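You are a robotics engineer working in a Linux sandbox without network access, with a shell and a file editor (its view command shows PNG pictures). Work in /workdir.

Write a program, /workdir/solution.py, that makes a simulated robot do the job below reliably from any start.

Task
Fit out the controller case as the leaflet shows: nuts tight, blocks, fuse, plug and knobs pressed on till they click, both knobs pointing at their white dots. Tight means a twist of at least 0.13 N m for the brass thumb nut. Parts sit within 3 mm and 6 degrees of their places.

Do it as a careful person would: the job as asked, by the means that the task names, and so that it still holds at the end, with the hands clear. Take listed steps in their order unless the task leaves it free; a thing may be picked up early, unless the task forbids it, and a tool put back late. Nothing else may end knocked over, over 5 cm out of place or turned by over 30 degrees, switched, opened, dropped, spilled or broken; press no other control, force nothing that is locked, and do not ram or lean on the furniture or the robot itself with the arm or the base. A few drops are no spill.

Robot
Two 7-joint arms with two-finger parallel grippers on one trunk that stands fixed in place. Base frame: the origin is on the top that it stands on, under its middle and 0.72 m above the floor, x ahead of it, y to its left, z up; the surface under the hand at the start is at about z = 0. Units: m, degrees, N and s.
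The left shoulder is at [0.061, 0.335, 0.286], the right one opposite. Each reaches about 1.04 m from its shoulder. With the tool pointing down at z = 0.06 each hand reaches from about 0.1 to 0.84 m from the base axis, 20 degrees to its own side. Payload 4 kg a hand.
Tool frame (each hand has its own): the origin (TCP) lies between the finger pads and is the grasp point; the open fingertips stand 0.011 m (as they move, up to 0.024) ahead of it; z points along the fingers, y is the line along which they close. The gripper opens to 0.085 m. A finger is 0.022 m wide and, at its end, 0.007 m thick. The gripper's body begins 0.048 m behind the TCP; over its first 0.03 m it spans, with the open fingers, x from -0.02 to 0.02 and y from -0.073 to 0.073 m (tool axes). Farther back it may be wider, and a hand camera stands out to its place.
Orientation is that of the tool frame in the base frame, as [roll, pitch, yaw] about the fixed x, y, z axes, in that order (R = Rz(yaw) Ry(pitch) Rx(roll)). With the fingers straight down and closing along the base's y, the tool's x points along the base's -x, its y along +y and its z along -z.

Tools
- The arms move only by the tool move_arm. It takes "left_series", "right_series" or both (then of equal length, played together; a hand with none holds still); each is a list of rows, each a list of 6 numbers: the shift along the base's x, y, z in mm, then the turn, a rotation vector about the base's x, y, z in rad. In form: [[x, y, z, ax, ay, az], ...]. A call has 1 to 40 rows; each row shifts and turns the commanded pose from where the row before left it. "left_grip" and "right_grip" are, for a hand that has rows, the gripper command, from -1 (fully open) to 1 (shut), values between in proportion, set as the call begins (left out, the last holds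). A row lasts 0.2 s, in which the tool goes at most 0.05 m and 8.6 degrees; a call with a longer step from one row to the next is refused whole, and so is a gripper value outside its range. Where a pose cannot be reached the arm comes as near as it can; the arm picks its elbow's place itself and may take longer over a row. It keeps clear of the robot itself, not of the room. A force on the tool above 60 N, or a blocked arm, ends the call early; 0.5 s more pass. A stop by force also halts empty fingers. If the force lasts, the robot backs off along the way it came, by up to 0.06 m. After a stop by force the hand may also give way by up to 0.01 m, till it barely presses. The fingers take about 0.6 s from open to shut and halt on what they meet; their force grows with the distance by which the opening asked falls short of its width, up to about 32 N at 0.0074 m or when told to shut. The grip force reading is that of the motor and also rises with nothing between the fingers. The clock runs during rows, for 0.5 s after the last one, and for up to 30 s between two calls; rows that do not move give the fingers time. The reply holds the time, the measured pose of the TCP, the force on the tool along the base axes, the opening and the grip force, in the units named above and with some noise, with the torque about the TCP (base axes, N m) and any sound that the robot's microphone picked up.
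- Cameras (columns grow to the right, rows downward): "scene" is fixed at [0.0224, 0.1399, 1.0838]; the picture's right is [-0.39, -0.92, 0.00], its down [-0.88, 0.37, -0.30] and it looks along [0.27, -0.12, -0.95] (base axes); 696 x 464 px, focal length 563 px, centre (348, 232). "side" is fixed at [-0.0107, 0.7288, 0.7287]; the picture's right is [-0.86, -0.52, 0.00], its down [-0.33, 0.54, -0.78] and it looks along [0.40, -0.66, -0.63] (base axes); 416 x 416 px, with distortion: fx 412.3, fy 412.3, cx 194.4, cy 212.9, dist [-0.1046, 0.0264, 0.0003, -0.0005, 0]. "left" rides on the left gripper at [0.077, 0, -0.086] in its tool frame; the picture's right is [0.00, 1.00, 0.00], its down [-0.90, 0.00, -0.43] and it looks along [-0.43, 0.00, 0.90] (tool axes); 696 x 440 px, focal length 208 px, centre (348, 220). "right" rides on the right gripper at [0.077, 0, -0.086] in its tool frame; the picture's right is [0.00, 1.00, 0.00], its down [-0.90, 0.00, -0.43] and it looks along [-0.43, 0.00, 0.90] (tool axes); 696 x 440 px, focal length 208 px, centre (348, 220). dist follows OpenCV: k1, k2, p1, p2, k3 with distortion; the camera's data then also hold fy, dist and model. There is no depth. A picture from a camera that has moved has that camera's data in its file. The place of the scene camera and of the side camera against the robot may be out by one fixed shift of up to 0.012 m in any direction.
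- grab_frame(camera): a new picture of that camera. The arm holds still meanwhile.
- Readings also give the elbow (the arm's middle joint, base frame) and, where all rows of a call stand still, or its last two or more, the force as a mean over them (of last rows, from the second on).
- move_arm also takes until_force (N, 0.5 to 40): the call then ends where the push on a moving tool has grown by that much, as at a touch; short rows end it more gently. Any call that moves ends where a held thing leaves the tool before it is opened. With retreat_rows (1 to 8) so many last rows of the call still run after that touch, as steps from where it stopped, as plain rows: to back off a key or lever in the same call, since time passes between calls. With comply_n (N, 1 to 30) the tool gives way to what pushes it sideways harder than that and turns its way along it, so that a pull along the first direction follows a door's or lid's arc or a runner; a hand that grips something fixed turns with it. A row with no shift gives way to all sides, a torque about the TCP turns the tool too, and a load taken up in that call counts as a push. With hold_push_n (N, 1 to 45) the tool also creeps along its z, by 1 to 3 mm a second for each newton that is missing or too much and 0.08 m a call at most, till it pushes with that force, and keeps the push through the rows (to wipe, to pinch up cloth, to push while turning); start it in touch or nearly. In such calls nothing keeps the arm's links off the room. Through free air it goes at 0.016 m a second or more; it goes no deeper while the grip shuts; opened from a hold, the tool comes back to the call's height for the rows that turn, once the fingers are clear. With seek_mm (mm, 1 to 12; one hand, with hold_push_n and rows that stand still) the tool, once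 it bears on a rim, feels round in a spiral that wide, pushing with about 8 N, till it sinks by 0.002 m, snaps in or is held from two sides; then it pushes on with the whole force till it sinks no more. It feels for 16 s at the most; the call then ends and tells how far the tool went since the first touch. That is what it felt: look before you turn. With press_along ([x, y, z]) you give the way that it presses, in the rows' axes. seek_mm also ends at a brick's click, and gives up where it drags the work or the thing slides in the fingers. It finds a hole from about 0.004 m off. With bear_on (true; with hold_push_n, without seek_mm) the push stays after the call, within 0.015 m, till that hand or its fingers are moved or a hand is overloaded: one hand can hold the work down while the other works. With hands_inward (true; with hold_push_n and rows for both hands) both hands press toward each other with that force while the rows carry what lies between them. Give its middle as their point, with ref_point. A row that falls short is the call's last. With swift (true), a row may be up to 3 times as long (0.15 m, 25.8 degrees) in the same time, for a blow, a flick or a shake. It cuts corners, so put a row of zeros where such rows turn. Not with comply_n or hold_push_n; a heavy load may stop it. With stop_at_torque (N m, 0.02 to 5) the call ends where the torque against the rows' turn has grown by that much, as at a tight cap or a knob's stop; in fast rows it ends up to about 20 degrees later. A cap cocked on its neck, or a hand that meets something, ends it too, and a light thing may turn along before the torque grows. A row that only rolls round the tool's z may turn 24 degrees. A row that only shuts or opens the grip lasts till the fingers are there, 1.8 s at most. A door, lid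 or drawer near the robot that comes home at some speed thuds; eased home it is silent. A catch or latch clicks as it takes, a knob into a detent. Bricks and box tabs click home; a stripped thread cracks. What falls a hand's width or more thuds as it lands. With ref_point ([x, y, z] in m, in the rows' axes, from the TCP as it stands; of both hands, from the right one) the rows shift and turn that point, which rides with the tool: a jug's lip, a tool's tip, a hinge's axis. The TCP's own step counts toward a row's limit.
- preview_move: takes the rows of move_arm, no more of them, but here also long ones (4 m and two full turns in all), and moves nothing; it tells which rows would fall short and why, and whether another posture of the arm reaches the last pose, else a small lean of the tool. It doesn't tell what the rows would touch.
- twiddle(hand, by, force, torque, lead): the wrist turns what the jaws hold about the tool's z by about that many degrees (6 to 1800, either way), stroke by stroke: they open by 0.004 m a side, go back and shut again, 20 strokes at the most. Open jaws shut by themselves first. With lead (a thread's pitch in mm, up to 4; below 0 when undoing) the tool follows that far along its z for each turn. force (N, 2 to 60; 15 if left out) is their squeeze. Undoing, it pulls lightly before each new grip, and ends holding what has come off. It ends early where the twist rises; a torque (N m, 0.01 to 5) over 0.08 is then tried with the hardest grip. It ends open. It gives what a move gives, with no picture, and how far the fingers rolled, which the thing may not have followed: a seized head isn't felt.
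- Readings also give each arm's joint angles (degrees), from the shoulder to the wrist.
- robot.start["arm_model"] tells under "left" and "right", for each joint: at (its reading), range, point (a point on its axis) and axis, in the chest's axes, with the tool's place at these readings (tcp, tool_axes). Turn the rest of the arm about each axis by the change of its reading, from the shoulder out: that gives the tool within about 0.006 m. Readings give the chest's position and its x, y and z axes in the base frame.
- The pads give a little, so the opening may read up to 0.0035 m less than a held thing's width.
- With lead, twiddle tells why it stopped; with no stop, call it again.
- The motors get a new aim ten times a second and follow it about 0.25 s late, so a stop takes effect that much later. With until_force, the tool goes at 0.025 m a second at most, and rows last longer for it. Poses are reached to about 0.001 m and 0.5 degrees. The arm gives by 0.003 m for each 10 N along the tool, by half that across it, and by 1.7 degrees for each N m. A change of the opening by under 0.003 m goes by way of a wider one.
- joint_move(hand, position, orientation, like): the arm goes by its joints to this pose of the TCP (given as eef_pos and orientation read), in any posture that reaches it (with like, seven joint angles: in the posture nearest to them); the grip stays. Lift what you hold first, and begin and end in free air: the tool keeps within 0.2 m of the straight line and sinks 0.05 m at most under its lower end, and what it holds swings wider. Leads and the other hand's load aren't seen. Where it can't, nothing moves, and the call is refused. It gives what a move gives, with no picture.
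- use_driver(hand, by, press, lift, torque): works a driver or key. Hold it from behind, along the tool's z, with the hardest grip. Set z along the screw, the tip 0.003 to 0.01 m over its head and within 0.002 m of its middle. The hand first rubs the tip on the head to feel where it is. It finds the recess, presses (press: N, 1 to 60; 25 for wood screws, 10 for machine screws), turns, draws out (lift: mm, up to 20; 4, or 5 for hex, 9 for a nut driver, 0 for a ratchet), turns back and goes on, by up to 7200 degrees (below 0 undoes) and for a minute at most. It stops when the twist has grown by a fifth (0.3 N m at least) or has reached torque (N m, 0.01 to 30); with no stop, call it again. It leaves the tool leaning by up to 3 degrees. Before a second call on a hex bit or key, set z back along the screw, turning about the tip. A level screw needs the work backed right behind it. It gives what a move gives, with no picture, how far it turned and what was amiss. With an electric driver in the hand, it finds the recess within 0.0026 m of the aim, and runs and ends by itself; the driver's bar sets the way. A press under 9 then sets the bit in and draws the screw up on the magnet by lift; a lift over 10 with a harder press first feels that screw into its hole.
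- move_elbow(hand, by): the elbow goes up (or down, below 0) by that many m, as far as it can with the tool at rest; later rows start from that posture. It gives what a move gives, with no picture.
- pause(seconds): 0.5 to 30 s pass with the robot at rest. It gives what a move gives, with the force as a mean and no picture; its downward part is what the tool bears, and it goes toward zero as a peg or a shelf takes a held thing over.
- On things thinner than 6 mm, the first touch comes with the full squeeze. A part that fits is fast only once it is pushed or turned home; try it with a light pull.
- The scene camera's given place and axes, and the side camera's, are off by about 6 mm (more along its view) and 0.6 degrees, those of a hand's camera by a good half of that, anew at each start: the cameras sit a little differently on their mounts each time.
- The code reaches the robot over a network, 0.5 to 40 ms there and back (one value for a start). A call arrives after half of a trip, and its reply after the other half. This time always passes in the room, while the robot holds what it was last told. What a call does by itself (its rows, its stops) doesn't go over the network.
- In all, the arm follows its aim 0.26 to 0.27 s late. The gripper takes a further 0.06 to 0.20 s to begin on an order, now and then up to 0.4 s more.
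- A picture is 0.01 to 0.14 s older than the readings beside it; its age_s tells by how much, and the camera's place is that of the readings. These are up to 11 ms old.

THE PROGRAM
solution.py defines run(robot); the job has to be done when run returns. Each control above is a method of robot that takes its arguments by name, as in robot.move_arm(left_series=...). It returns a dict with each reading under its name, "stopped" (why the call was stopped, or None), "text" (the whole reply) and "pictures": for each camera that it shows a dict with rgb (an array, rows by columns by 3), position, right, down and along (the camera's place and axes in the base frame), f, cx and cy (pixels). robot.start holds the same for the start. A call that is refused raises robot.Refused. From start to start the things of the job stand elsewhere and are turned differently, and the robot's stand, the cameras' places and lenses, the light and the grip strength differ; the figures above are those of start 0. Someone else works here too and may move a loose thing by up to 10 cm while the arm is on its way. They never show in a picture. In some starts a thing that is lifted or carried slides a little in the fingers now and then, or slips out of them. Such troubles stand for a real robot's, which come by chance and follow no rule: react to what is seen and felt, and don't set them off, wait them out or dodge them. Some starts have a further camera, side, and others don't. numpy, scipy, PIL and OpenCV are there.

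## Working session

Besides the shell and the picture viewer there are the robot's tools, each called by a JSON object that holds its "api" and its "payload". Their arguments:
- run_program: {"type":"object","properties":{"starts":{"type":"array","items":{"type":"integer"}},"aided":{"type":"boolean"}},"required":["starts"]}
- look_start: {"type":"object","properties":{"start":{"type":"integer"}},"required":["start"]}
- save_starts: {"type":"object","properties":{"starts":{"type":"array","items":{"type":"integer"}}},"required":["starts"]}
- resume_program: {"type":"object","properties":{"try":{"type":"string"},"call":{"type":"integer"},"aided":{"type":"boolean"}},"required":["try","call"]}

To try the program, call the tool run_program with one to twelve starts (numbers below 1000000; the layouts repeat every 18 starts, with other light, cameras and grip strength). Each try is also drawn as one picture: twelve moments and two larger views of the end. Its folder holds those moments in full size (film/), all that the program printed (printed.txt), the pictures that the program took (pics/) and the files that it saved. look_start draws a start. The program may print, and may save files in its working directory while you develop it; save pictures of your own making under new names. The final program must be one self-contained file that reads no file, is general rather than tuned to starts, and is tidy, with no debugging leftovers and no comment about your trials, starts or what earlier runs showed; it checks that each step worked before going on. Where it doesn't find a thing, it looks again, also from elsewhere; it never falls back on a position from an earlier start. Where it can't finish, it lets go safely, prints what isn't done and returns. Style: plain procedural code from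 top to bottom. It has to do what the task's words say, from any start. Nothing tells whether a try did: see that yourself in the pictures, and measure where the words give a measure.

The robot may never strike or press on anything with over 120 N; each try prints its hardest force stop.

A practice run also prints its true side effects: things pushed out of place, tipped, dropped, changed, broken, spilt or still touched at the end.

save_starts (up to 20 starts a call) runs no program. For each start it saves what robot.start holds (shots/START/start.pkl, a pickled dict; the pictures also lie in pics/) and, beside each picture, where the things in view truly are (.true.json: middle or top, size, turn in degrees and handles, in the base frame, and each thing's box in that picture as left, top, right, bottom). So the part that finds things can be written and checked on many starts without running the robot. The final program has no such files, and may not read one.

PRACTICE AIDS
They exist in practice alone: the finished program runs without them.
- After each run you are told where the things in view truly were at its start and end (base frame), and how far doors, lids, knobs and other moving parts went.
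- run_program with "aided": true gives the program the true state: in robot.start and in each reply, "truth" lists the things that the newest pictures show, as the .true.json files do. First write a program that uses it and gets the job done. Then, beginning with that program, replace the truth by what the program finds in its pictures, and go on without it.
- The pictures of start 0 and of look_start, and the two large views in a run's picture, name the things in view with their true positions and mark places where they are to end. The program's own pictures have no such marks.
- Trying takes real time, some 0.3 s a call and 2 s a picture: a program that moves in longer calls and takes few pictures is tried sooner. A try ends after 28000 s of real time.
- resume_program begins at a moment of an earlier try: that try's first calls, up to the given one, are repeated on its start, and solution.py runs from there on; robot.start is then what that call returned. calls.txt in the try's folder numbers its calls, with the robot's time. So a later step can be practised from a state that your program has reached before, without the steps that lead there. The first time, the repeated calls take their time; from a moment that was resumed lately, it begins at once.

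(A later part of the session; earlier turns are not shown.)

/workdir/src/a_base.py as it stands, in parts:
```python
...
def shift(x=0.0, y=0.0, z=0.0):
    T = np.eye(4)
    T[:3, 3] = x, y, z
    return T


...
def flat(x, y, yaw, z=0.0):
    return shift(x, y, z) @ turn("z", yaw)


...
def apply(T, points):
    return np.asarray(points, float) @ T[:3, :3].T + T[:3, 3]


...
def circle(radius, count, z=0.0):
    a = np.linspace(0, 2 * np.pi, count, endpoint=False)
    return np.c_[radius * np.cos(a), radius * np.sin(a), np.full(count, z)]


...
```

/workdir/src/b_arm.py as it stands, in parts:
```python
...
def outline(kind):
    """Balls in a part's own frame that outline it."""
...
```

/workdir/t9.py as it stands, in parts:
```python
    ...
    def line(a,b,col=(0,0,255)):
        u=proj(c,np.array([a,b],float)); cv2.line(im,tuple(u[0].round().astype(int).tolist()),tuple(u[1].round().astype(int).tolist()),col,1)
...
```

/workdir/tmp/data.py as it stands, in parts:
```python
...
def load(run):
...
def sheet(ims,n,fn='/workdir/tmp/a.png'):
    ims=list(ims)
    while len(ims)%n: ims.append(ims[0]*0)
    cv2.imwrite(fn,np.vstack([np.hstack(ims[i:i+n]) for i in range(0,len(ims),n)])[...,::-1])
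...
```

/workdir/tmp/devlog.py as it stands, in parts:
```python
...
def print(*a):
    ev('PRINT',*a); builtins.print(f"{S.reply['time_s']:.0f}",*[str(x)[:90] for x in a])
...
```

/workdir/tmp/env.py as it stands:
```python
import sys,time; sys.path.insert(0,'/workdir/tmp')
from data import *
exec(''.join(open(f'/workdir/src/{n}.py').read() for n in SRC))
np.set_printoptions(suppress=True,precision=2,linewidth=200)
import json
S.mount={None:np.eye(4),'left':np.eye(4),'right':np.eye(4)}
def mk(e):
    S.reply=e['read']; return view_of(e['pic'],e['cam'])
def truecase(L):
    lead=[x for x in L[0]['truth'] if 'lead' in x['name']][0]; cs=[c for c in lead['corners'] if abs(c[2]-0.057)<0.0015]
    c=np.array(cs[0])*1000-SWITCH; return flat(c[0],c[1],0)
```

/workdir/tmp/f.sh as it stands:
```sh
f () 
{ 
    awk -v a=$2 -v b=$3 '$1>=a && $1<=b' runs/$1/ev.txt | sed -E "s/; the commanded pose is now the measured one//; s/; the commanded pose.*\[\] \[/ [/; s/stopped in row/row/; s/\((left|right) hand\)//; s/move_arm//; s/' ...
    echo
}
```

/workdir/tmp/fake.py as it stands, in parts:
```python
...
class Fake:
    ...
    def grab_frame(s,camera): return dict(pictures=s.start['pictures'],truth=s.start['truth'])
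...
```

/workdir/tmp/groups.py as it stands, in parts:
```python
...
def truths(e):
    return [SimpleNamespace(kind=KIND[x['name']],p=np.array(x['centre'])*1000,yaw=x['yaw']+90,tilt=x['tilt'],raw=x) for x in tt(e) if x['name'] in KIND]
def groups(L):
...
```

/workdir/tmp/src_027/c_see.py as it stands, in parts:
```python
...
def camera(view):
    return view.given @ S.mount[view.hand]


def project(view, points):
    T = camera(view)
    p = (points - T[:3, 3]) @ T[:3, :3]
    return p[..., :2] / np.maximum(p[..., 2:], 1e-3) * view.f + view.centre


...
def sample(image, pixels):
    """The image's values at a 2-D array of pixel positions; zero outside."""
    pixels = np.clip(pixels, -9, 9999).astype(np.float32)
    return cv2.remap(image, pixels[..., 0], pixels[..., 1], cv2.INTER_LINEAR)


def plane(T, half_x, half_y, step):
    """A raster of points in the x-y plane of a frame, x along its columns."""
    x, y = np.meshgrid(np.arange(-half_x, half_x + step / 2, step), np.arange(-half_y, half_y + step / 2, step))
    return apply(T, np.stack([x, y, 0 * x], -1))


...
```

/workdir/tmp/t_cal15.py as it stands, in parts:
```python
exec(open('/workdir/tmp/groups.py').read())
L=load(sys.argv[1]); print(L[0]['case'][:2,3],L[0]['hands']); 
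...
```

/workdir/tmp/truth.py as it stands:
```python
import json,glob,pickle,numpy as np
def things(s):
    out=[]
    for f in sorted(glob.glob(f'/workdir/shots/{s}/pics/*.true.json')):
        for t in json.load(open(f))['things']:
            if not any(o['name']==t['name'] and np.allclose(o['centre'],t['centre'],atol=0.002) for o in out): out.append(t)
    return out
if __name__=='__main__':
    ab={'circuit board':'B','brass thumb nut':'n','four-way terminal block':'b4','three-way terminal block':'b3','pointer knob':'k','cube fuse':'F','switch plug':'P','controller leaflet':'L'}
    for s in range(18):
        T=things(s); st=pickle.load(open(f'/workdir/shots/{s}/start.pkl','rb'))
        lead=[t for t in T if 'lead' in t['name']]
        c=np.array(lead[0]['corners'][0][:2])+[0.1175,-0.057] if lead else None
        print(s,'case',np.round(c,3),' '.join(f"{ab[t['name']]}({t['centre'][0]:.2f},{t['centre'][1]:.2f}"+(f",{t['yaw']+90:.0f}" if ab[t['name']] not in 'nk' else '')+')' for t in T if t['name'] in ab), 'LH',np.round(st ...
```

```bash
cd /workdir; export OMP_NUM_THREADS=1 OPENBLAS_NUM_THREADS=1; python - <<'E'
import pickle,numpy as np
for run in ('029_start1','029_start0','029_start8','029_start14','029_start7'):
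    L=pickle.load(open(f'/workdir/runs/{run}/log.pkl','rb'))
    print(run,[ (e['cam'][0],e['read'][e['cam']+'_joint angles']) for e in L[1:] if e['tag']=='check_hold' and e['held'][0]=='nut'])
E
grep -h "twist" runs/029_start{0,8,14,7}/ev.txt | grep -v move_arm | head -20; grep -h "hold_push_n': 4" runs/02[79]*/ev.txt | head -30 | cut -c1-120; grep -h "thread didn" runs/*/ev.txt | wc -l
```

```text
029_start1 [('r', [-10.9, 54.0, -1.2, 61.1, 1.1, 64.8, 103.1])]
029_start0 [('l', [47.8, 34.1, 2.1, 104.7, -1.6, 41.5, -99.7]), ('r', [42.1, 32.4, -2.3, 108.2, 1.9, 39.5, 93.9]), ('r', [50.1, 38.8, -1.9, 94.7, 1.4, 46.5, 96.8])]
029_start8 [('l', [57.1, 28.2, -0.2, 116.8, 0.3, 34.8, -103.6]), ('l', [60.0, 31.8, -0.5, 109.5, 0.1, 38.5, -105.3]), ('r', [60.5, 33.4, -2.0, 105.9, 2.0, 40.7, 133.2])]
029_start14 [('l', [46.1, 33.9, 0.0, 104.7, -0.2, 41.6, -105.5]), ('r', [43.5, 32.4, -0.7, 108.2, 0.6, 39.6, 103.1]), ('r', [50.8, 38.7, -1.2, 94.8, 1.2, 46.4, 100.4])]
029_start7 [('r', [46.8, 35.2, -1.9, 102.1, 1.8, 42.5, 107.6]), ('r', [42.7, 32.4, -2.0, 108.3, 2.1, 39.3, 105.8]), ('r', [52.2, 38.5, 1.1, 94.8, -1.0, 46.6, 112.1])]
295 twist 0.22 32.5 [44.0, 37.0, -3.0, 106.0, 4.0, 37.0, 23.0]
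459 twist 0.22 31.5 [35.0, 36.0, -13.0, 110.0, 14.0, 35.0, 20.0]
624 twist 0.21 31.4 [57.0, 41.0, 9.0, 96.0, -10.0, 43.0, -16.0]
352 twist 0.21 28.3 [66.0, 32.0, 11.0, 119.0, -10.0, 30.0, -55.0]
536 twist 0.2 28.1 [54.0, 35.0, -9.0, 111.0, 8.0, 34.0, 10.0]
725 twist 0.21 28.0 [75.0, 37.0, 20.0, 107.0, -21.0, 40.0, -34.0]
322 twist 0.15 24.7 [33.0, 39.0, -21.0, 106.0, 22.0, 39.0, 65.0]
359 twist 0.15 25.3 [32.0, 39.0, -22.0, 106.0, 23.0, 40.0, 64.0]
397 twist 0.17 24.4 [32.0, 39.0, -22.0, 106.0, 23.0, 40.0, 64.0]
720 twist 0.19 24.6 [65.0, 37.0, 30.0, 110.0, -28.0, 39.0, -62.0]
939 twist 0.2 24.8 [65.0, 42.0, 21.0, 97.0, -19.0, 44.0, -74.0]
321 twist 0.23 23.1 [61.0, 39.0, 19.0, 104.0, -19.0, 40.0, -50.0]
585 twist 0.17 23.2 [63.0, 37.0, 28.0, 110.0, -27.0, 39.0, -58.0]
621 twist 0.19 22.5 [63.0, 37.0, 27.0, 110.0, -26.0, 39.0, -60.0]
821 twist 0.23 22.6 [49.0, 41.0, -3.0, 96.0, 2.0, 43.0, -16.0]
180     move_arm {'hold_push_n': 4} -> None [] [365.3, 8.3, 64.3] F [-1.2, 2.1, 3.2] gap 17.4
355     move_arm {'hold_push_n': 4} -> None [] [364.7, -35.1, 65.0] F [-0.3, 0.8, 3.8] gap 17.6
513     move_arm {'hold_push_n': 4} -> None [] [364.0, 54.7, 64.8] F [-2.0, -3.4, 2.5] gap 18.0
142     move_arm {'hold_push_n': 4} -> None [] [675.5, -442.1, 64.7] F [-0.8, -0.7, 2.1] gap 17.5
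325     move_arm {'hold_push_n': 4} -> None [] [696.2, -465.5, 58.1] F [-26.4, 12.7, -2.9] gap 16.1
524     move_arm {'hold_push_n': 4} -> None [] [643.2, -409.9, 65.7] F [-0.7, 0.8, 2.9] gap 17.6
251     move_arm {'hold_push_n': 4} -> None [] [315.0, 9.8, 64.1] F [2.0, 4.5, 2.7] gap 17.2
421     move_arm {'hold_push_n': 4} -> None [] [315.4, -35.0, 64.6] F [1.9, -0.4, 4.1] gap 17.5
574     move_arm {'hold_push_n': 4} -> None [] [315.3, 55.2, 65.3] F [-0.5, 0.6, 3.0] gap 17.6
202     move_arm {'hold_push_n': 4} -> None [] [364.6, 12.2, 64.9] F [-2.0, -3.0, 3.1] gap 17.5
211     move_arm {'hold_push_n': 4} -> None [] [364.6, 10.5, 64.7] F [-0.6, -0.2, 4.7] gap 17.2
372     move_arm {'hold_push_n': 4} -> None [] [365.5, -34.6, 65.4] F [-1.9, -0.5, 6.0] gap 17.4
585     move_arm {'hold_push_n': 4} -> None [] [365.3, 55.3, 64.5] F [-0.4, -1.4, 2.6] gap 17.5
187     move_arm {'hold_push_n': 4} -> None [] [364.6, 9.9, 65.4] F [2.1, -0.9, 3.4] gap 17.4
370     move_arm {'hold_push_n': 4} -> None [] [365.0, -35.1, 65.4] F [-1.7, -1.3, 5.7] gap 17.8
185     move_arm {'hold_push_n': 4} -> None [] [365.0, 9.5, 64.5] F [-1.4, 1.1, 5.6] gap 17.2
357     move_arm {'hold_push_n': 4} -> None [] [366.1, -35.1, 65.6] F [2.4, -0.9, 3.1] gap 17.6
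518     move_arm {'hold_push_n': 4} -> None [] [366.3, 55.3, 64.5] F [-1.5, -1.0, 3.5] gap 17.5
252     move_arm {'hold_push_n': 4} -> None [] [314.9, 9.9, 65.1] F [-1.9, 2.0, 5.3] gap 17.7
472     move_arm {'hold_push_n': 4} -> None [] [315.4, -34.8, 65.3] F [-1.3, -0.8, 5.7] gap 18.2
193     move_arm {'hold_push_n': 4} -> None [] [365.0, 9.4, 65.3] F [1.1, -0.7, 3.1] gap 17.2
360     move_arm {'hold_push_n': 4} -> None [] [364.7, -34.3, 64.8] F [0.1, -2.2, 2.0] gap 17.4
194     move_arm {'hold_push_n': 4} -> None [] [364.9, 9.7, 66.0] F [-1.3, 0.9, 2.9] gap 18.0
595     move_arm {'hold_push_n': 4} -> None [] [364.3, -34.8, 65.3] F [-1.0, 0.1, 5.0] gap 18.0
814     move_arm {'hold_push_n': 4} -> None [] [364.4, 55.0, 63.5] F [2.4, 0.3, 3.9] gap 17.2
200     move_arm {'hold_push_n': 4} -> None [] [364.7, 9.9, 66.3] F [-1.5, -1.0, 3.7] gap 17.2
464     move_arm {'hold_push_n': 4} -> None [] [364.9, -34.7, 65.5] F [-0.6, -0.6, 3.3] gap 17.8
713     move_arm {'hold_push_n': 4} -> None [] [365.3, 55.2, 65.7] F [-0.5, -0.5, 2.6] gap 17.6
252     move_arm {'hold_push_n': 4} -> None [] [264.9, 9.8, 65.3] F [2.6, -1.4, 2.2] gap 17.1
433     move_arm {'hold_push_n': 4} -> None [] [265.0, -34.9, 65.1] F [0.2, 0.5, 2.8] gap 17.2
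0
```

View /workdir/runs/031_start10/film.png

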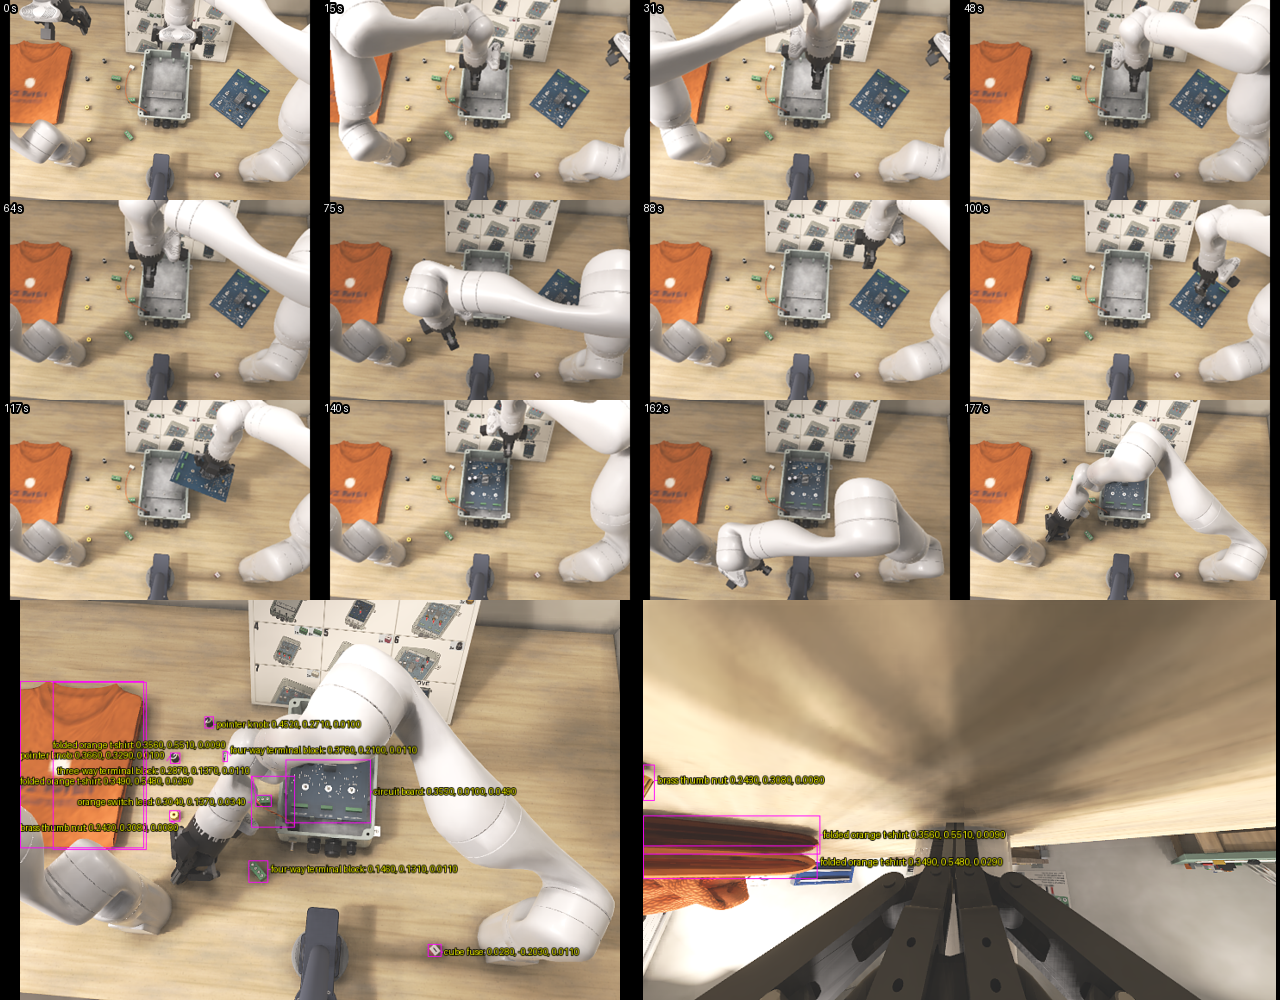

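```bash
cd /workdir; cat > solution.py <<'E'
import numpy as np
def run(robot):
    r=robot.start
    print(r['right_eef_pos'],r['right_finger_gap'],r['right_ft_force'])
    t=robot.grab_frame(camera='right').get('truth')
    t=t['things'] if isinstance(t,dict) else t
    print([x['centre'] for x in t if 'nut' in x['name']])
E
```

```text
(no output)
```

{"api": "resume_program", "payload": {"try": "029_start10", "call": 110, "aided": true}}

```text
start 10: the program ran to its end; ended at 176 s after 1 calls; force stops 0; side effects: none; picture: runs/032_start10/film.png
truly, at the start (base frame, m): circuit board middle [0.337, -0.292, 0.018], turned 55.0 degrees; brass thumb nut middle [0.118, 0.279, 0.008], turned 115.0 degrees; brass thumb nut middle [0.338, 0.197, 0.008], turned 112.0 degrees; brass thumb nut middle [0.243, 0.308, 0.008], turned -161.0 degrees; four-way terminal block middle [0.146, 0.131, 0.011], turned -135.0 degrees; three-way terminal block middle [0.287, 0.137, 0.011], turned -81.0 degrees; four-way terminal block middle [0.376, 0.21, 0.011], turned -96.0 degrees; pointer knob middle [0.452, 0.271, 0.01], turned -121.0 degrees; pointer knob middle [0.366, 0.329, 0.01], turned 42.0 degrees; cube fuse middle [0.028, -0.203, 0.011], turned -138.0 degrees; switch plug middle [0.43, 0.152, 0.009], turned -115.0 degrees; controller leaflet middle [0.592, -0.025, 0.133], turned -92.0 degrees; orange switch lead middle [0.304, 0.137, 0.034]; folded orange t-shirt middle [0.349, 0.548, 0.029], turned -89.0 degrees
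truly, at the end (base frame, m): circuit board middle [0.355, 0.01, 0.049], turned -90.0 degrees; brass thumb nut middle [0.046, 0.342, 0.008], turned 109.0 degrees; brass thumb nut middle [0.338, 0.197, 0.008], turned 112.0 degrees; brass thumb nut middle [0.243, 0.308, 0.008], turned -161.0 degrees; four-way terminal block middle [0.146, 0.131, 0.011], turned -135.0 degrees; three-way terminal block middle [0.287, 0.137, 0.011], turned -81.0 degrees; four-way terminal block middle [0.376, 0.21, 0.011], turned -96.0 degrees; pointer knob middle [0.452, 0.271, 0.01], turned -121.0 degrees; pointer knob middle [0.366, 0.329, 0.01], turned 42.0 degrees; cube fuse middle [0.028, -0.203, 0.011], turned -138.0 degrees; switch plug middle [0.43, 0.152, 0.009], turned -115.0 degrees; orange switch lead middle [0.304, 0.137, 0.034]; folded orange t-shirt middle [0.349, 0.548, 0.029], turned -89.0 degrees; folded orange t-shirt middle [0.356, 0.551, 0.009], turned -91.0 degrees
[0.1259, 0.2708, 0.0285] 0.0385 [0.0, 0.1, 0.2]
[[0.046, 0.342, 0.008], [0.338, 0.197, 0.008], [0.243, 0.308, 0.008]]
```

```bash
cd /workdir; source tmp/f.sh; f 029_start0 0 2200 | grep -E "plug|PRINT|until_force: 12|seek" | tail -32; f 029_start8 0 2200 | grep -E "plug|PRINT" ; f 029_start14 0 2200 | grep -E "plug|PRINT"; f 029_start13 0 2200 | tail -22
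```

```text
1195 confirm #118 right lean 45 plug[71, 164, 11] y159 t45 q1.38 (err [0.6, -0.3, -0.0] -0 tilt 53) moved [0.6, -0.2, 0.0] 
1224 inspect plug [52.0, 172.0, 8.0] #119+3 -> plug[75, 183, 7] y26 t90 q0.89 (err [-0.0, 0.7, -0.5] 180 tilt 90) | others: []
1224 staging plug (289, right, 45, [51.0, 173.0, 9.0], 1.0, -199)
1244 confirm #122 right lean 45 plug[74, 182, 7] y25 t90 q0.89 (err [-0.6, 0.2, -0.5] 179 tilt 90) moved [-0.5, -0.5, 0.0] 
1283 inspect plug [85.0, 169.0, 23.0] #123+3 -> None | others: [plug[124, 148, 13] y115 t91 q0.63 (err [-0.2, 0.0, -0.1] -75 tilt 86)]
1295 inspect plug [124.0, 148.0, 13.0] #126+3 -> plug[123, 148, 13] y103 t42 q0.97 (err [-0.6, 0.2, -0.2] -87 tilt 86) | others: []
1305 confirm #129 right lean 15 plug[126, 147, 13] y97 t42 q0.89 (err [1.5, -0.7, -0.2] -93 tilt 86) moved [2.1, -0.8, 0.0] 
1320 check_hold #130 right lean 27 plug[472, 57, 64] y0 t5 q1.03 (err [-1.3, -0.7, -1.0] 98 tilt 91) moved [1.7, -0.0, 3.2] pitch 5.2 believed err [-1.3, -0.6, -0.8] 98 t
1323 {until_force: 12} -> row 8 : the force on the tool changed [] [472.9, 58.4, 73.4] F [0.0, 0.0, 1.5] gap 18.0
1341 {hold_push_n: 16, seek_mm: 3, press_along: [0, 0, -1]} -> None [] [473.6, 60.6, 73.3] F [-1.6, -2.9, 7.8] gap 18.0
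1341 PRINT plug: the plug didnt click home
1363 inspect plug [493.0, 192.0, 10.0] #131+3 -> plug[477, 188, 13] y-25 t91 q1.19 (err [0.0, -0.1, 1.1] 92 tilt 90) | others: []
1363 staging plug (401, left, 0, [494.0, 192.0, 12.0], 0.0, -71)
1380 confirm #134 left lean 0 plug[478, 188, 13] y-28 t91 q1.41 (err [0.5, -0.1, 1.1] 89 tilt 90) moved [0.5, -0.0, 0.0] 
1408 inspect plug [493.0, 193.0, 13.0] #135+3 -> plug[482, 187, 13] y3 t91 q1.47 (err [0.2, 0.5, 0.5] 91 tilt 90) | others: []
1408 staging plug (419, left, 0, [494.0, 192.0, 12.0], 0.0, -88)
1421 confirm #138 left lean 0 plug[482, 187, 13] y1 t91 q1.39 (err [0.2, 0.6, 0.5] 89 tilt 90) moved [0.0, 0.0, 0.0] 
1445 inspect plug [492.0, 192.0, 12.0] #139+3 -> plug[481, 187, 13] y3 t90 q1.30 (err [0.1, 0.3, 0.5] 91 tilt 90) | others: []
1445 staging plug (404, left, 0, [494.0, 192.0, 12.0], -0.0, -87)
1463 confirm #142 left lean 0 plug[481, 187, 13] y-1 t90 q1.37 (err [0.2, -0.0, 0.5] 87 tilt 90) moved [0.1, -0.3, 0.0] 
1490 inspect plug [493.0, 193.0, 12.0] #143+3 -> plug[478, 189, 13] y5 t74 q1.20 (err [0.2, 0.3, 0.3] 1 tilt 73) | others: []
1490 staging plug (455, left, 15, [494.0, 192.0, 12.0], -0.0, -130)
1504 confirm #146 left lean 15 plug[478, 189, 13] y5 t74 q1.27 (err [0.4, 0.3, 0.3] 1 tilt 73) moved [0.2, 0.1, 0.0] 
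1537 inspect plug [489.0, 189.0, 10.0] #147+3 -> plug[473, 153, 7] y-137 t90 q1.12 (err [0.2, -0.2, -0.5] -179 tilt 90) | others: []
1537 staging plug (309, left, 45, [402.0, 284.0, 9.0], 1.0, 43)
1556 confirm #150 left lean 45 plug[473, 153, 7] y-139 t90 q1.59 (err [-0.0, -0.3, -0.5] 179 tilt 90) moved [-0.2, -0.0, 0.0] 
1594 inspect plug [402.0, 284.0, 9.0] #151+3 -> plug[400, 280, 11] y66 t14 q1.30 (err [0.4, 0.1, 0.6] 1 tilt 13) | others: []
1604 confirm #154 left lean 0 plug[401, 280, 11] y65 t14 q1.16 (err [0.6, 0.3, 0.6] 0 tilt 13) moved [0.3, 0.3, 0.0] 
1616 check_hold #155 left lean 14 plug[473, 57, 67] y0 t1 q0.69 (err [1.3, -0.7, -1.0] 0 tilt 1) moved [-1.5, -0.0, 1.4] pitch -0.7 believed err [-0.2, -0.4, 0.1] 0 tilt 
1620 {until_force: 12} -> row 8 : the force on the tool changed [heard: snap] [466.3, 57.8, 63.9] F [2.0, -0.5, -5.8] gap 21.3
1630 check_seat #157 left lean 0 plug[471, 58, 43] y0 t0 q1.14 (err [0.0, 0.0, 0.5] 1 tilt 1) moved [-0.7, 0.2, 0.5] 
1630 PRINT The case is fitted out.
392 PRINT nut: the nut slipped out of the fingers
1069 == fit plug
1086 inspect plug [15.0, 111.0, 12.0] #115+3 -> plug[16, 111, 12] y-65 t40 q1.41 (err [-0.3, -0.2, 0.2] 4 tilt 44) | others: []
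1086 staging plug (389, right, 15, [353.0, 191.0, 9.0], 1.0, 80)
1114 confirm #118 right lean 15 plug[16, 111, 12] y-62 t40 q1.63 (err [0.1, 0.3, 0.2] 7 tilt 44) moved [0.4, 0.5, 0.0] 
1151 inspect plug [353.0, 190.0, 14.0] #119+3 -> plug[350, 184, 11] y57 t24 q1.22 (err [-0.1, -0.2, 0.3] -0 tilt 27) | others: []
1166 confirm #122 right lean 15 plug[350, 184, 11] y54 t24 q1.17 (err [-0.1, 0.4, 0.3] -3 tilt 27) moved [-0.0, 0.6, 0.0] 
1180 check_hold #123 right lean 9 plug[368, 58, 63] y0 t2 q0.92 (err [-2.7, 0.4, -5.2] 1 tilt 1) moved [-3.4, -0.0, 4.3] pitch 2.3 believed err [0.1, 0.5, 0.1] 1 tilt 1)
1193 check_seat #125 right lean 0 plug[371, 59, 43] y0 t0 q1.13 (err [0.2, 0.7, 0.6] 1 tilt 1) moved [0.0, 0.3, -0.5] 
1193 PRINT The case is fitted out.
441 inspect plug [137.0, -269.0, 9.0] #36+3 -> None | others: []
454 inspect plug [374.0, 274.0, 9.0] #39+3 -> None | others: [plug[454, 137, 9] y-6 t0 q0.63 (err [-0.2, 0.3, 0.0] 1 tilt 0)]
466 inspect plug [454.0, 137.0, 9.0] #42+3 -> plug[454, 137, 9] y-7 t0 q1.33 (err [-0.1, 0.5, 0.0] -0 tilt 0) | others: []
466 staging plug (210, right, 15, [43.0, 153.0, 9.0], 1.0, -187)
484 confirm #45 right lean 15 plug[454, 137, 9] y-4 t0 q1.51 (err [0.2, 0.1, 0.0] 3 tilt 0) moved [0.3, -0.3, 0.0] 
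1177 PRINT fuse: the fuse slipped out of the fingers
1314 == fit plug
1327 inspect plug [43.0, 153.0, 9.0] #123+3 -> plug[71, 145, 9] y177 t0 q1.29 (err [-0.4, 0.5, 0.0] 1 tilt 0) | others: []
1337 confirm #126 right lean 0 plug[71, 145, 9] y174 t0 q1.43 (err [-0.1, 0.2, 0.0] -2 tilt 0) moved [0.3, -0.3, 0.0] 
1354 check_hold #127 right lean 0 plug[471, 58, 66] y-0 t2 q0.97 (err [-1.3, 0.0, -0.9] -2 tilt 0) moved [-1.1, 0.0, 1.5] pitch 1.9 believed err [-0.2, 0.0, 0.7] -2 tilt 
1367 check_seat #129 right lean 0 plug[471, 59, 44] y1 t0 q1.33 (err [0.3, -0.2, 1.5] 0 tilt 0) moved [-0.2, 0.5, 0.8] 
1367 PRINT The case is fitted out.
279 {stop_at_torque: 0.1} -> row 14 : the torque grew by the amount [] [365.3, 10.9, 62.8] F [0.0, -1.0, -0.2] gap 17.9
294 {stop_at_torque: 0.25} -> row 22 : the torque grew by the amount [] [364.9, 10.0, 63.4] F [0.4, -0.7, -0.3] gap 17.8
303 twist 0.22 35.7 [49.0, 37.0, 4.0, 106.0, -3.0, 38.0, -7.0]
314 check_seat #32 left lean 0 nut[365, 10, 41] y-0 t0 q1.16 (err [-0.2, 0.3, 0.2] 0 tilt 0) moved [-0.1, 0.1, -0.3] 
314 == fit nut
324 inspect nut [320.0, 190.0, 9.0] #33+3 -> nut[318, 194, 8] y2 t0 q1.48 (err [0.2, 0.3, -0.5] 0 tilt 0) | others: []
335 confirm #36 left lean 0 nut[318, 194, 8] y2 t0 q1.59 (err [-0.2, -0.1, -0.5] 0 tilt 0) moved [-0.4, -0.4, 0.0] 
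348 check_hold #37 left lean 0 nut[364, -36, 67] y-15 t2 q1.11 (err [-0.7, -2.1, -2.5] 0 tilt 0) moved [-1.5, -0.0, 1.3] pitch -1.7 believed err [-0.2, -0.7, -0.5] 0 tilt
350 {until_force: 3} -> row 6 : the force on the tool changed [] [365.0, -34.4, 65.8] F [-0.1, -0.3, 0.9] gap 17.8
360 {hold_push_n: 4} -> None [] [364.7, -34.3, 64.8] F [0.1, -2.2, 2.0] gap 17.4
361 {until_force: 4} -> row 4 : the force on the tool changed [] [364.7, -34.4, 64.8] F [-0.1, -0.8, 0.4] gap 17.4
446 {stop_at_torque: 0.1} -> row 14 : the torque grew by the amount [] [365.3, -34.0, 63.5] F [-2.0, 0.2, 0.6] gap 17.2
472 twist 0.22 35.7 [47.0, 40.0, -4.0, 99.0, 5.0, 41.0, 16.0]
484 check_seat #39 left lean 0 nut[365, -35, 42] y-15 t0 q1.33 (err [-0.1, -0.2, 0.8] 0 tilt 0) moved [0.0, -0.4, 0.3] 
484 == fit nut
495 inspect nut [221.0, 251.0, 8.0] #40+3 -> nut[221, 251, 8] y-1 t0 q1.45 (err [0.1, 0.7, -0.5] 0 tilt 0) | others: []
511 confirm #43 right lean 0 nut[225, 248, 8] y0 t0 q0.33 (err [4.4, -1.9, -0.5] 0 tilt 0) moved [4.2, -2.6, 0.0] 
511 PRINT nut: the nut isnt where it was
521 inspect nut [221.0, 251.0, 8.0] #44+3 -> None | others: [nut[251, 340, 9] y-178 t90 q0.81 (err [0.1, 0.2, -0.2] 0 tilt 90)]
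534 inspect nut [251.0, 340.0, 9.0] #47+3 -> nut[251, 340, 9] y67 t90 q0.92 (err [-0.1, 0.1, -0.2] 0 tilt 90) | others: []
534 plan inf
```

```bash
cd /workdir; export OMP_NUM_THREADS=1 OPENBLAS_NUM_THREADS=1; cat > tmp/t_leads.py <<'E'
exec(open('/workdir/tmp/groups.py').read())
ims=[]
for run in sys.argv[1:]:
    L=load(run); S.mount=L[0]['mount']; S.case=L[0]['case']
    T=S.case@shift(0,165,15)
    best=[]
    for i,e in enumerate(L[1:30],1):
        if e['tag'] not in('survey','cal'): continue
        v=mk(e); c=apply(inv(S.case),camera(v)[:3,3]); best.append((norm(c[:2]-(-20,230)),i))
    for _,i in sorted(best)[:1]:
        v=mk(L[i]); im=sample(v.rgb,project(v,plane(T,170,110,0.55)))[::-1].clip(0,255).astype(np.uint8).copy()
        cv2.putText(im,run+f' #{i}',(4,14),0,.5,(255,0,255)); ims.append(im)
sheet(ims,2)
E
python tmp/t_leads.py 029_start{0,1,7,10,13,15}
```

```text
(no output)
```

View /workdir/tmp/a.png

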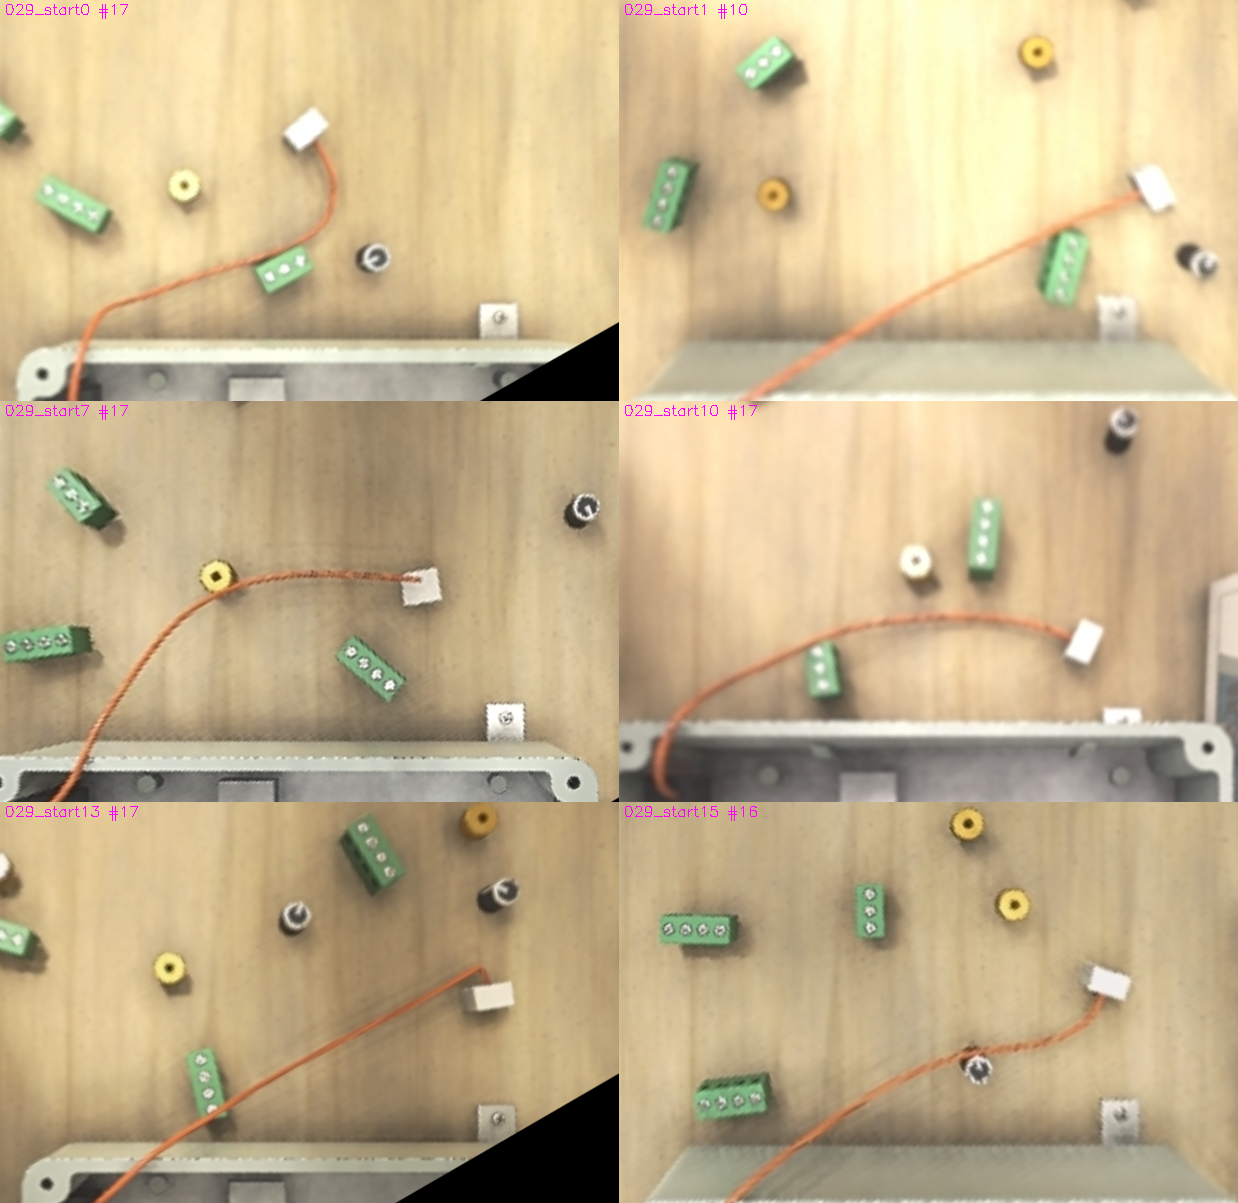

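```bash
cd /workdir; export OMP_NUM_THREADS=1 OPENBLAS_NUM_THREADS=1; grep -n -i -B1 -A16 "def entry" tmp/src_027/e_job.py; grep -n "entry" tmp/src_027/e_job.py; cat tmp/mv.py; python tmp/mv.py 027_start{0,1,7,10,14,5} 029_start{0,7,8,10,13,14} 2>&1 | cut -c1-260
```

```text
53-
54:def entry_for(hand, thing, T, width, gap, boxes):
55-    """The sideways shift at which to come down and go up again clear of the lead, and its cost."""
56-    balls = carried(T, np.vstack([gripper(gap), gripper(width)]))
57-    if thing.kind == "plug":
58-        return np.zeros(3), 0
59-    balls = np.vstack([balls, carried(thing.T, outline(thing.kind))])
60-    for aside in (0, 25, -25, 45, -45):
61-        entry = aside * np.cross(T[:3, 1], (0, 0, 1))
62-        if not under_lead(balls + np.r_[entry, 0]) and all(
63-                room(hand, shift(*entry * k) @ T, gap, boxes) > 3 for k in (0.5, 1) if aside):
64-            return entry, 4 * abs(aside)
65-    return np.zeros(3), 1000
66-
67-
68-def grasps(thing, leans, firm):
69-    """The ways in which the hands can take a thing where it lies, the handiest first."""
70-    height, ways = height_of(thing.kind, thing.T), []
54:def entry_for(hand, thing, T, width, gap, boxes):
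61:        entry = aside * np.cross(T[:3, 1], (0, 0, 1))
62:        if not under_lead(balls + np.r_[entry, 0]) and all(
63:                room(hand, shift(*entry * k) @ T, gap, boxes) > 3 for k in (0.5, 1) if aside):
64:            return entry, 4 * abs(aside)
82:                        entry, cost = entry_for(hand, thing, T, width, width + spare, boxes)
85:                        ways.append(SimpleNamespace(hand=hand, take=T, width=width, gap=width + spare, entry=entry,
200:    hand, entry = way.hand, shift(*way.entry)
203:    travel(hand, at_height(entry @ way.take, HOVER))
204:    step_to(hand, shift(z=45) @ entry @ way.take)
213:    step_to(hand, shift(z=28) @ entry @ take)
215:    if way.entry.any():
216:        slide(hand, -way.entry, step=3.0, until_force=5)
224:    if way.entry.any():
226:        slide(hand, way.entry, step=4.0)
import sys,pickle,numpy as np
sys.path.insert(0,'/workdir/tmp'); from data import tt
for run in sys.argv[1:]:
    L=pickle.load(open(f'/workdir/runs/{run}/log.pkl','rb')); last=None; out=[]
    for i,e in enumerate(L):
        if e.get('truth') is None: continue
        for x in tt(e):
            if x['name']=='switch plug':
                s=np.r_[np.array(x['centre'])*1000,x['yaw']+90,x['tilt']].round().astype(int)
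                if last is None or np.abs(s-last).max()>3: out.append(f"#{i} t{e.get('t',0):.0f} {s.tolist()}"); last=s
    print(run,'; '.join(out))
027_start0 #0 t0 [393, 213, 9, 130, 0]; #102 t1019 [471, 58, 68, 0, 0]; #103 t1028 [471, 58, 42, 0, 0]
027_start1 #0 t0 [663, -211, 9, 73, 1]; #62 t798 [663, -212, 9, 66, 3]
027_start7 #0 t0 [456, 183, 7, 99, 90]; #37 t358 [461, 184, 7, 96, 90]; #66 t755 [476, 186, 7, 127, 90]; #70 t812 [453, 261, 13, 146, 72]; #74 t864 [450, 261, 11, 158, 80]
027_start10 #0 t0 [430, 152, 9, -25, 0]; #65 t773 [274, 125, 37, -48, 118]; #66 t788 [289, 147, 12, 23, 90]; #67 t792 [288, 146, 12, 40, 89]; #68 t795 [278, 141, 12, 113, 86]; #69 t806 [261, 137, 12, 110, 90]; #70 t818 [256, 117, 7, 25, 90]; #71 t827 [257, 119
027_start14 #0 t0 [454, 137, 9, -7, 0]
027_start5 #0 t0 [464, 165, 9, 231, 0]; #104 t1055 [471, 57, 68, -1, 1]; #105 t1064 [471, 58, 43, -1, 1]
029_start0 #0 t0 [393, 213, 9, 130, 0]; #64 t750 [63, 166, 11, 156, 27]; #110 t1100 [65, 170, 11, 155, 25]; #114 t1145 [471, 58, 68, 1, 5]; #115 t1172 [70, 164, 11, 159, 53]; #119 t1216 [75, 182, 7, 206, 90]; #123 t1275 [124, 148, 13, 190, 86]; #130 t1320 [473
029_start7 #0 t0 [456, 183, 7, 99, 90]; #43 t420 [54, 108, 11, 58, 90]; #130 t1302 [51, 110, 11, 46, 90]; #134 t1329 [51, 113, 11, 51, 90]; #146 t1414 [51, 117, 11, 48, 90]; #154 t1472 [52, 122, 11, 46, 90]; #162 t1542 [54, 123, 11, 67, 90]; #166 t1575 [55, 12
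029_start8 #0 t0 [16, 111, 12, -69, 44]; #119 t1145 [350, 184, 11, 57, 27]; #123 t1180 [371, 58, 68, -1, 1]; #124 t1190 [371, 58, 42, -1, 1]
029_start10 #0 t0 [430, 152, 9, -25, 0]
029_start13 #0 t0 [495, 178, 9, -82, 0]
029_start14 #0 t0 [454, 137, 9, -7, 0]; #46 t512 [71, 145, 9, 176, 0]; #127 t1354 [472, 58, 67, 2, 0]; #128 t1365 [471, 59, 42, 1, 0]
```

```bash
cd /workdir; export OMP_NUM_THREADS=1 OPENBLAS_NUM_THREADS=1; ls shots | head -30 | tr '\n' ' '; cat tmp/t_plan.py; python - <<'E'
import pickle
L=pickle.load(open('/workdir/runs/029_start0/log.pkl','rb'))
t=L[0]['truth']; t=t['things'] if isinstance(t,dict) else t
print([x for x in t if 'lead' in x['name']])
E
```

```text
0 1 10 11 12 13 14 15 16 17 2 3 4 5 6 7 8 9 import sys,pickle,time; sys.path.insert(0,'/workdir/tmp')
exec(''.join(open(f'/workdir/src/{n}.py').read() for n in 'a_base b_arm c_look c_see d_shape d_think d_where e_job'.split()))
from truth import things
from fake import Fake
KIND={'circuit board':'board','brass thumb nut':'nut','four-way terminal block':'block4','three-way terminal block':'block3','pointer knob':'knob','cube fuse':'fuse','switch plug':'plug'}
src=open('/workdir/tmp/aided.py').read()
exec(src[src.index('def tlist'):src.index('TAG=')]); exec(src[src.index('def bare'):src.index('    LOG.append(dict(tag=\'start\'')])
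S.clutter=grid(np.arange(-100,150,20),np.arange(-900,900,20))
def take_picture(h): return SimpleNamespace(hand=h,given=where(h)@shift(*LENS))
for n in map(int,sys.argv[1:]):
    setup(Fake(n,globals())); S.mount={None:np.eye(4),'left':np.eye(4),'right':np.eye(4)}; lf=S.leaflet; S.troubles=0; S.hints={}; S.leaflet=None; th=S.things; S.things=[]
    out=[str([len(case_views(h)) for h in S.hands]),str([len(look_around(apply(S.case,(*p,0)),(340,),1)) for p in BENCH]).replace(', ','')]; S.leaflet=lf; S.things=th
    S.board=S.case@shift(*BOARD_SEAT); t0=time.time()
    pl=[t for t in S.things if t.kind=='plug'][0]; cl=S.clutter; S.clutter=np.vstack([cl]+[t.T[:2,3] for t in S.things]); st=staging_plan(pl,[]); S.clutter=cl; out.append('PARK '+(f"{st[1].hand[0]}{lean_of(st[1].take):.0f} b{bearing(st[2][:3,3]):.0f} r{norm(st[2][:3,3]-apply(S.case,SWITCH)):.0f} aside{min(norm((stretched_lead(st[2][:3,3])-t.T[:3,3])[:,:2],axis=1).min() for t in S.things if t is not pl):.0f} {st[2][2,2]:.0f} |" if st[1] else 'NONE'))
    for kind,place in [('board',SINK)]+STEPS:
        seat=S.board@shift(*place); seats=[seat@turn('z',y) for y in {"nut": range(0, 360, 15), "block4": (0, 180), "block3": (0, 180), "fuse": (0, 180)}.get(kind, (0,))]
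        thing=min([t for t in S.things if t.kind==kind],key=lambda t:norm(t.T[:3,3]-S.case[:3,3]))
        nv=len(look_around(thing.T[:3,3],(215,280),3))
        p=fitting_plan(thing,seats)
        if p[1] is None:
            st=staging_plan(thing,seats)
            if st[1]: out.append(f"[{st[1].hand[0]}{lean_of(st[1].take):.0f} {st[2][0,3]:.0f},{st[2][1,3]:.0f},{st[2][2,2]:.1f}]"); thing.T=st[2]; p=fitting_plan(thing,seats)
        thing.T=seat; n2=len(look_around(seat[:3,3],(230,),2))
        out.append(f"{kind[:2]}{'' if nv==3 else '!%d'%nv}{'' if n2==2 else '?%d'%n2}:"+('NONE' if p[1] is None else f"{p[1].hand[0]}{lean_of(p[1].take):.0f}/{lean_of(p[2]@inv(p[1].grasp)):.0f}"+(f"g{p[1].gap-p[1].width}" if p[1].gap-p[1].width<20 else '')))
        S.things = [other for other in S.things if other is not thing]; S.fitted.append(thing)
    print(n,' '.join(out),round(time.time()-t0),flush=True)
[{'name': 'orange switch lead', 'centre': [0.335, 0.132, 0.03], 'corners': [[0.277, 0.068, 0.057], [0.277, 0.068, 0.057], [0.41, 0.177, 0.005], [0.397, 0.208, 0.013]], 'top_z': 0.084}]
```

```bash
cd /workdir; export OMP_NUM_THREADS=1 OPENBLAS_NUM_THREADS=1; cat > tmp/t_leads2.py <<'E'
exec(open('/workdir/tmp/groups.py').read())
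ims=[]
for run in sys.argv[1:]:
    L=load(run); S.mount=L[0]['mount']; S.case=L[0]['case']; C=inv(S.case)
    plug0=[t for t in truths(L[0]) if t.kind=='plug'][0]
    es=[e for e in L[1:] if len(e['lead']) and all(norm(t.p-plug0.p)<4 for t in truths(e) if t.kind=='plug')]
    e=[e for e in es if e['t']<=es[-1]['t']]; n=next((i for i in range(1,len(e)) if len(e[i]['lead'])==60),len(e)); lead=apply(C,e[n-1]['lead'])
    k=2.0; W,H=300,130
    top=np.full((int(H*k),int(W*k),3),255,np.uint8); side=np.full((int(95*k),int(W*k),3),235,np.uint8)
    P=lambda p:(int((p[0]+150)*k),int((220-p[1])*k)); Q=lambda p:(int((p[0]+150)*k),int((92-p[2])*k))
    for p in lead: cv2.circle(top,P(p),1,(255,int(p[2]*2.5),0),-1); cv2.circle(side,Q(p),1,(255,100,0),-1)
    cv2.line(top,P((-140,90)),P((140,90)),(0,0,0))
    for t in truths(L[0]):
        if t.kind=='board': continue
        o=apply(C@flat(*t.p[:2],t.yaw,t.p[2]),outline(t.kind)[:,:3])
        cv2.polylines(top,[cv2.convexHull(np.array([P(p) for p in o]))],True,(0,120,0))
        if norm((lead-o.mean(0))[:,:2],axis=1).min()<30: cv2.polylines(side,[cv2.convexHull(np.array([Q(p) for p in o]))],True,(0,120,0))
    cv2.putText(top,run,(4,14),0,.5,(255,0,255)); ims.append(np.vstack([top,side]))
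sheet(ims,2)
E
python tmp/t_leads2.py 029_start{0,1,7,10,13,14}
```

```text
(no output)
```

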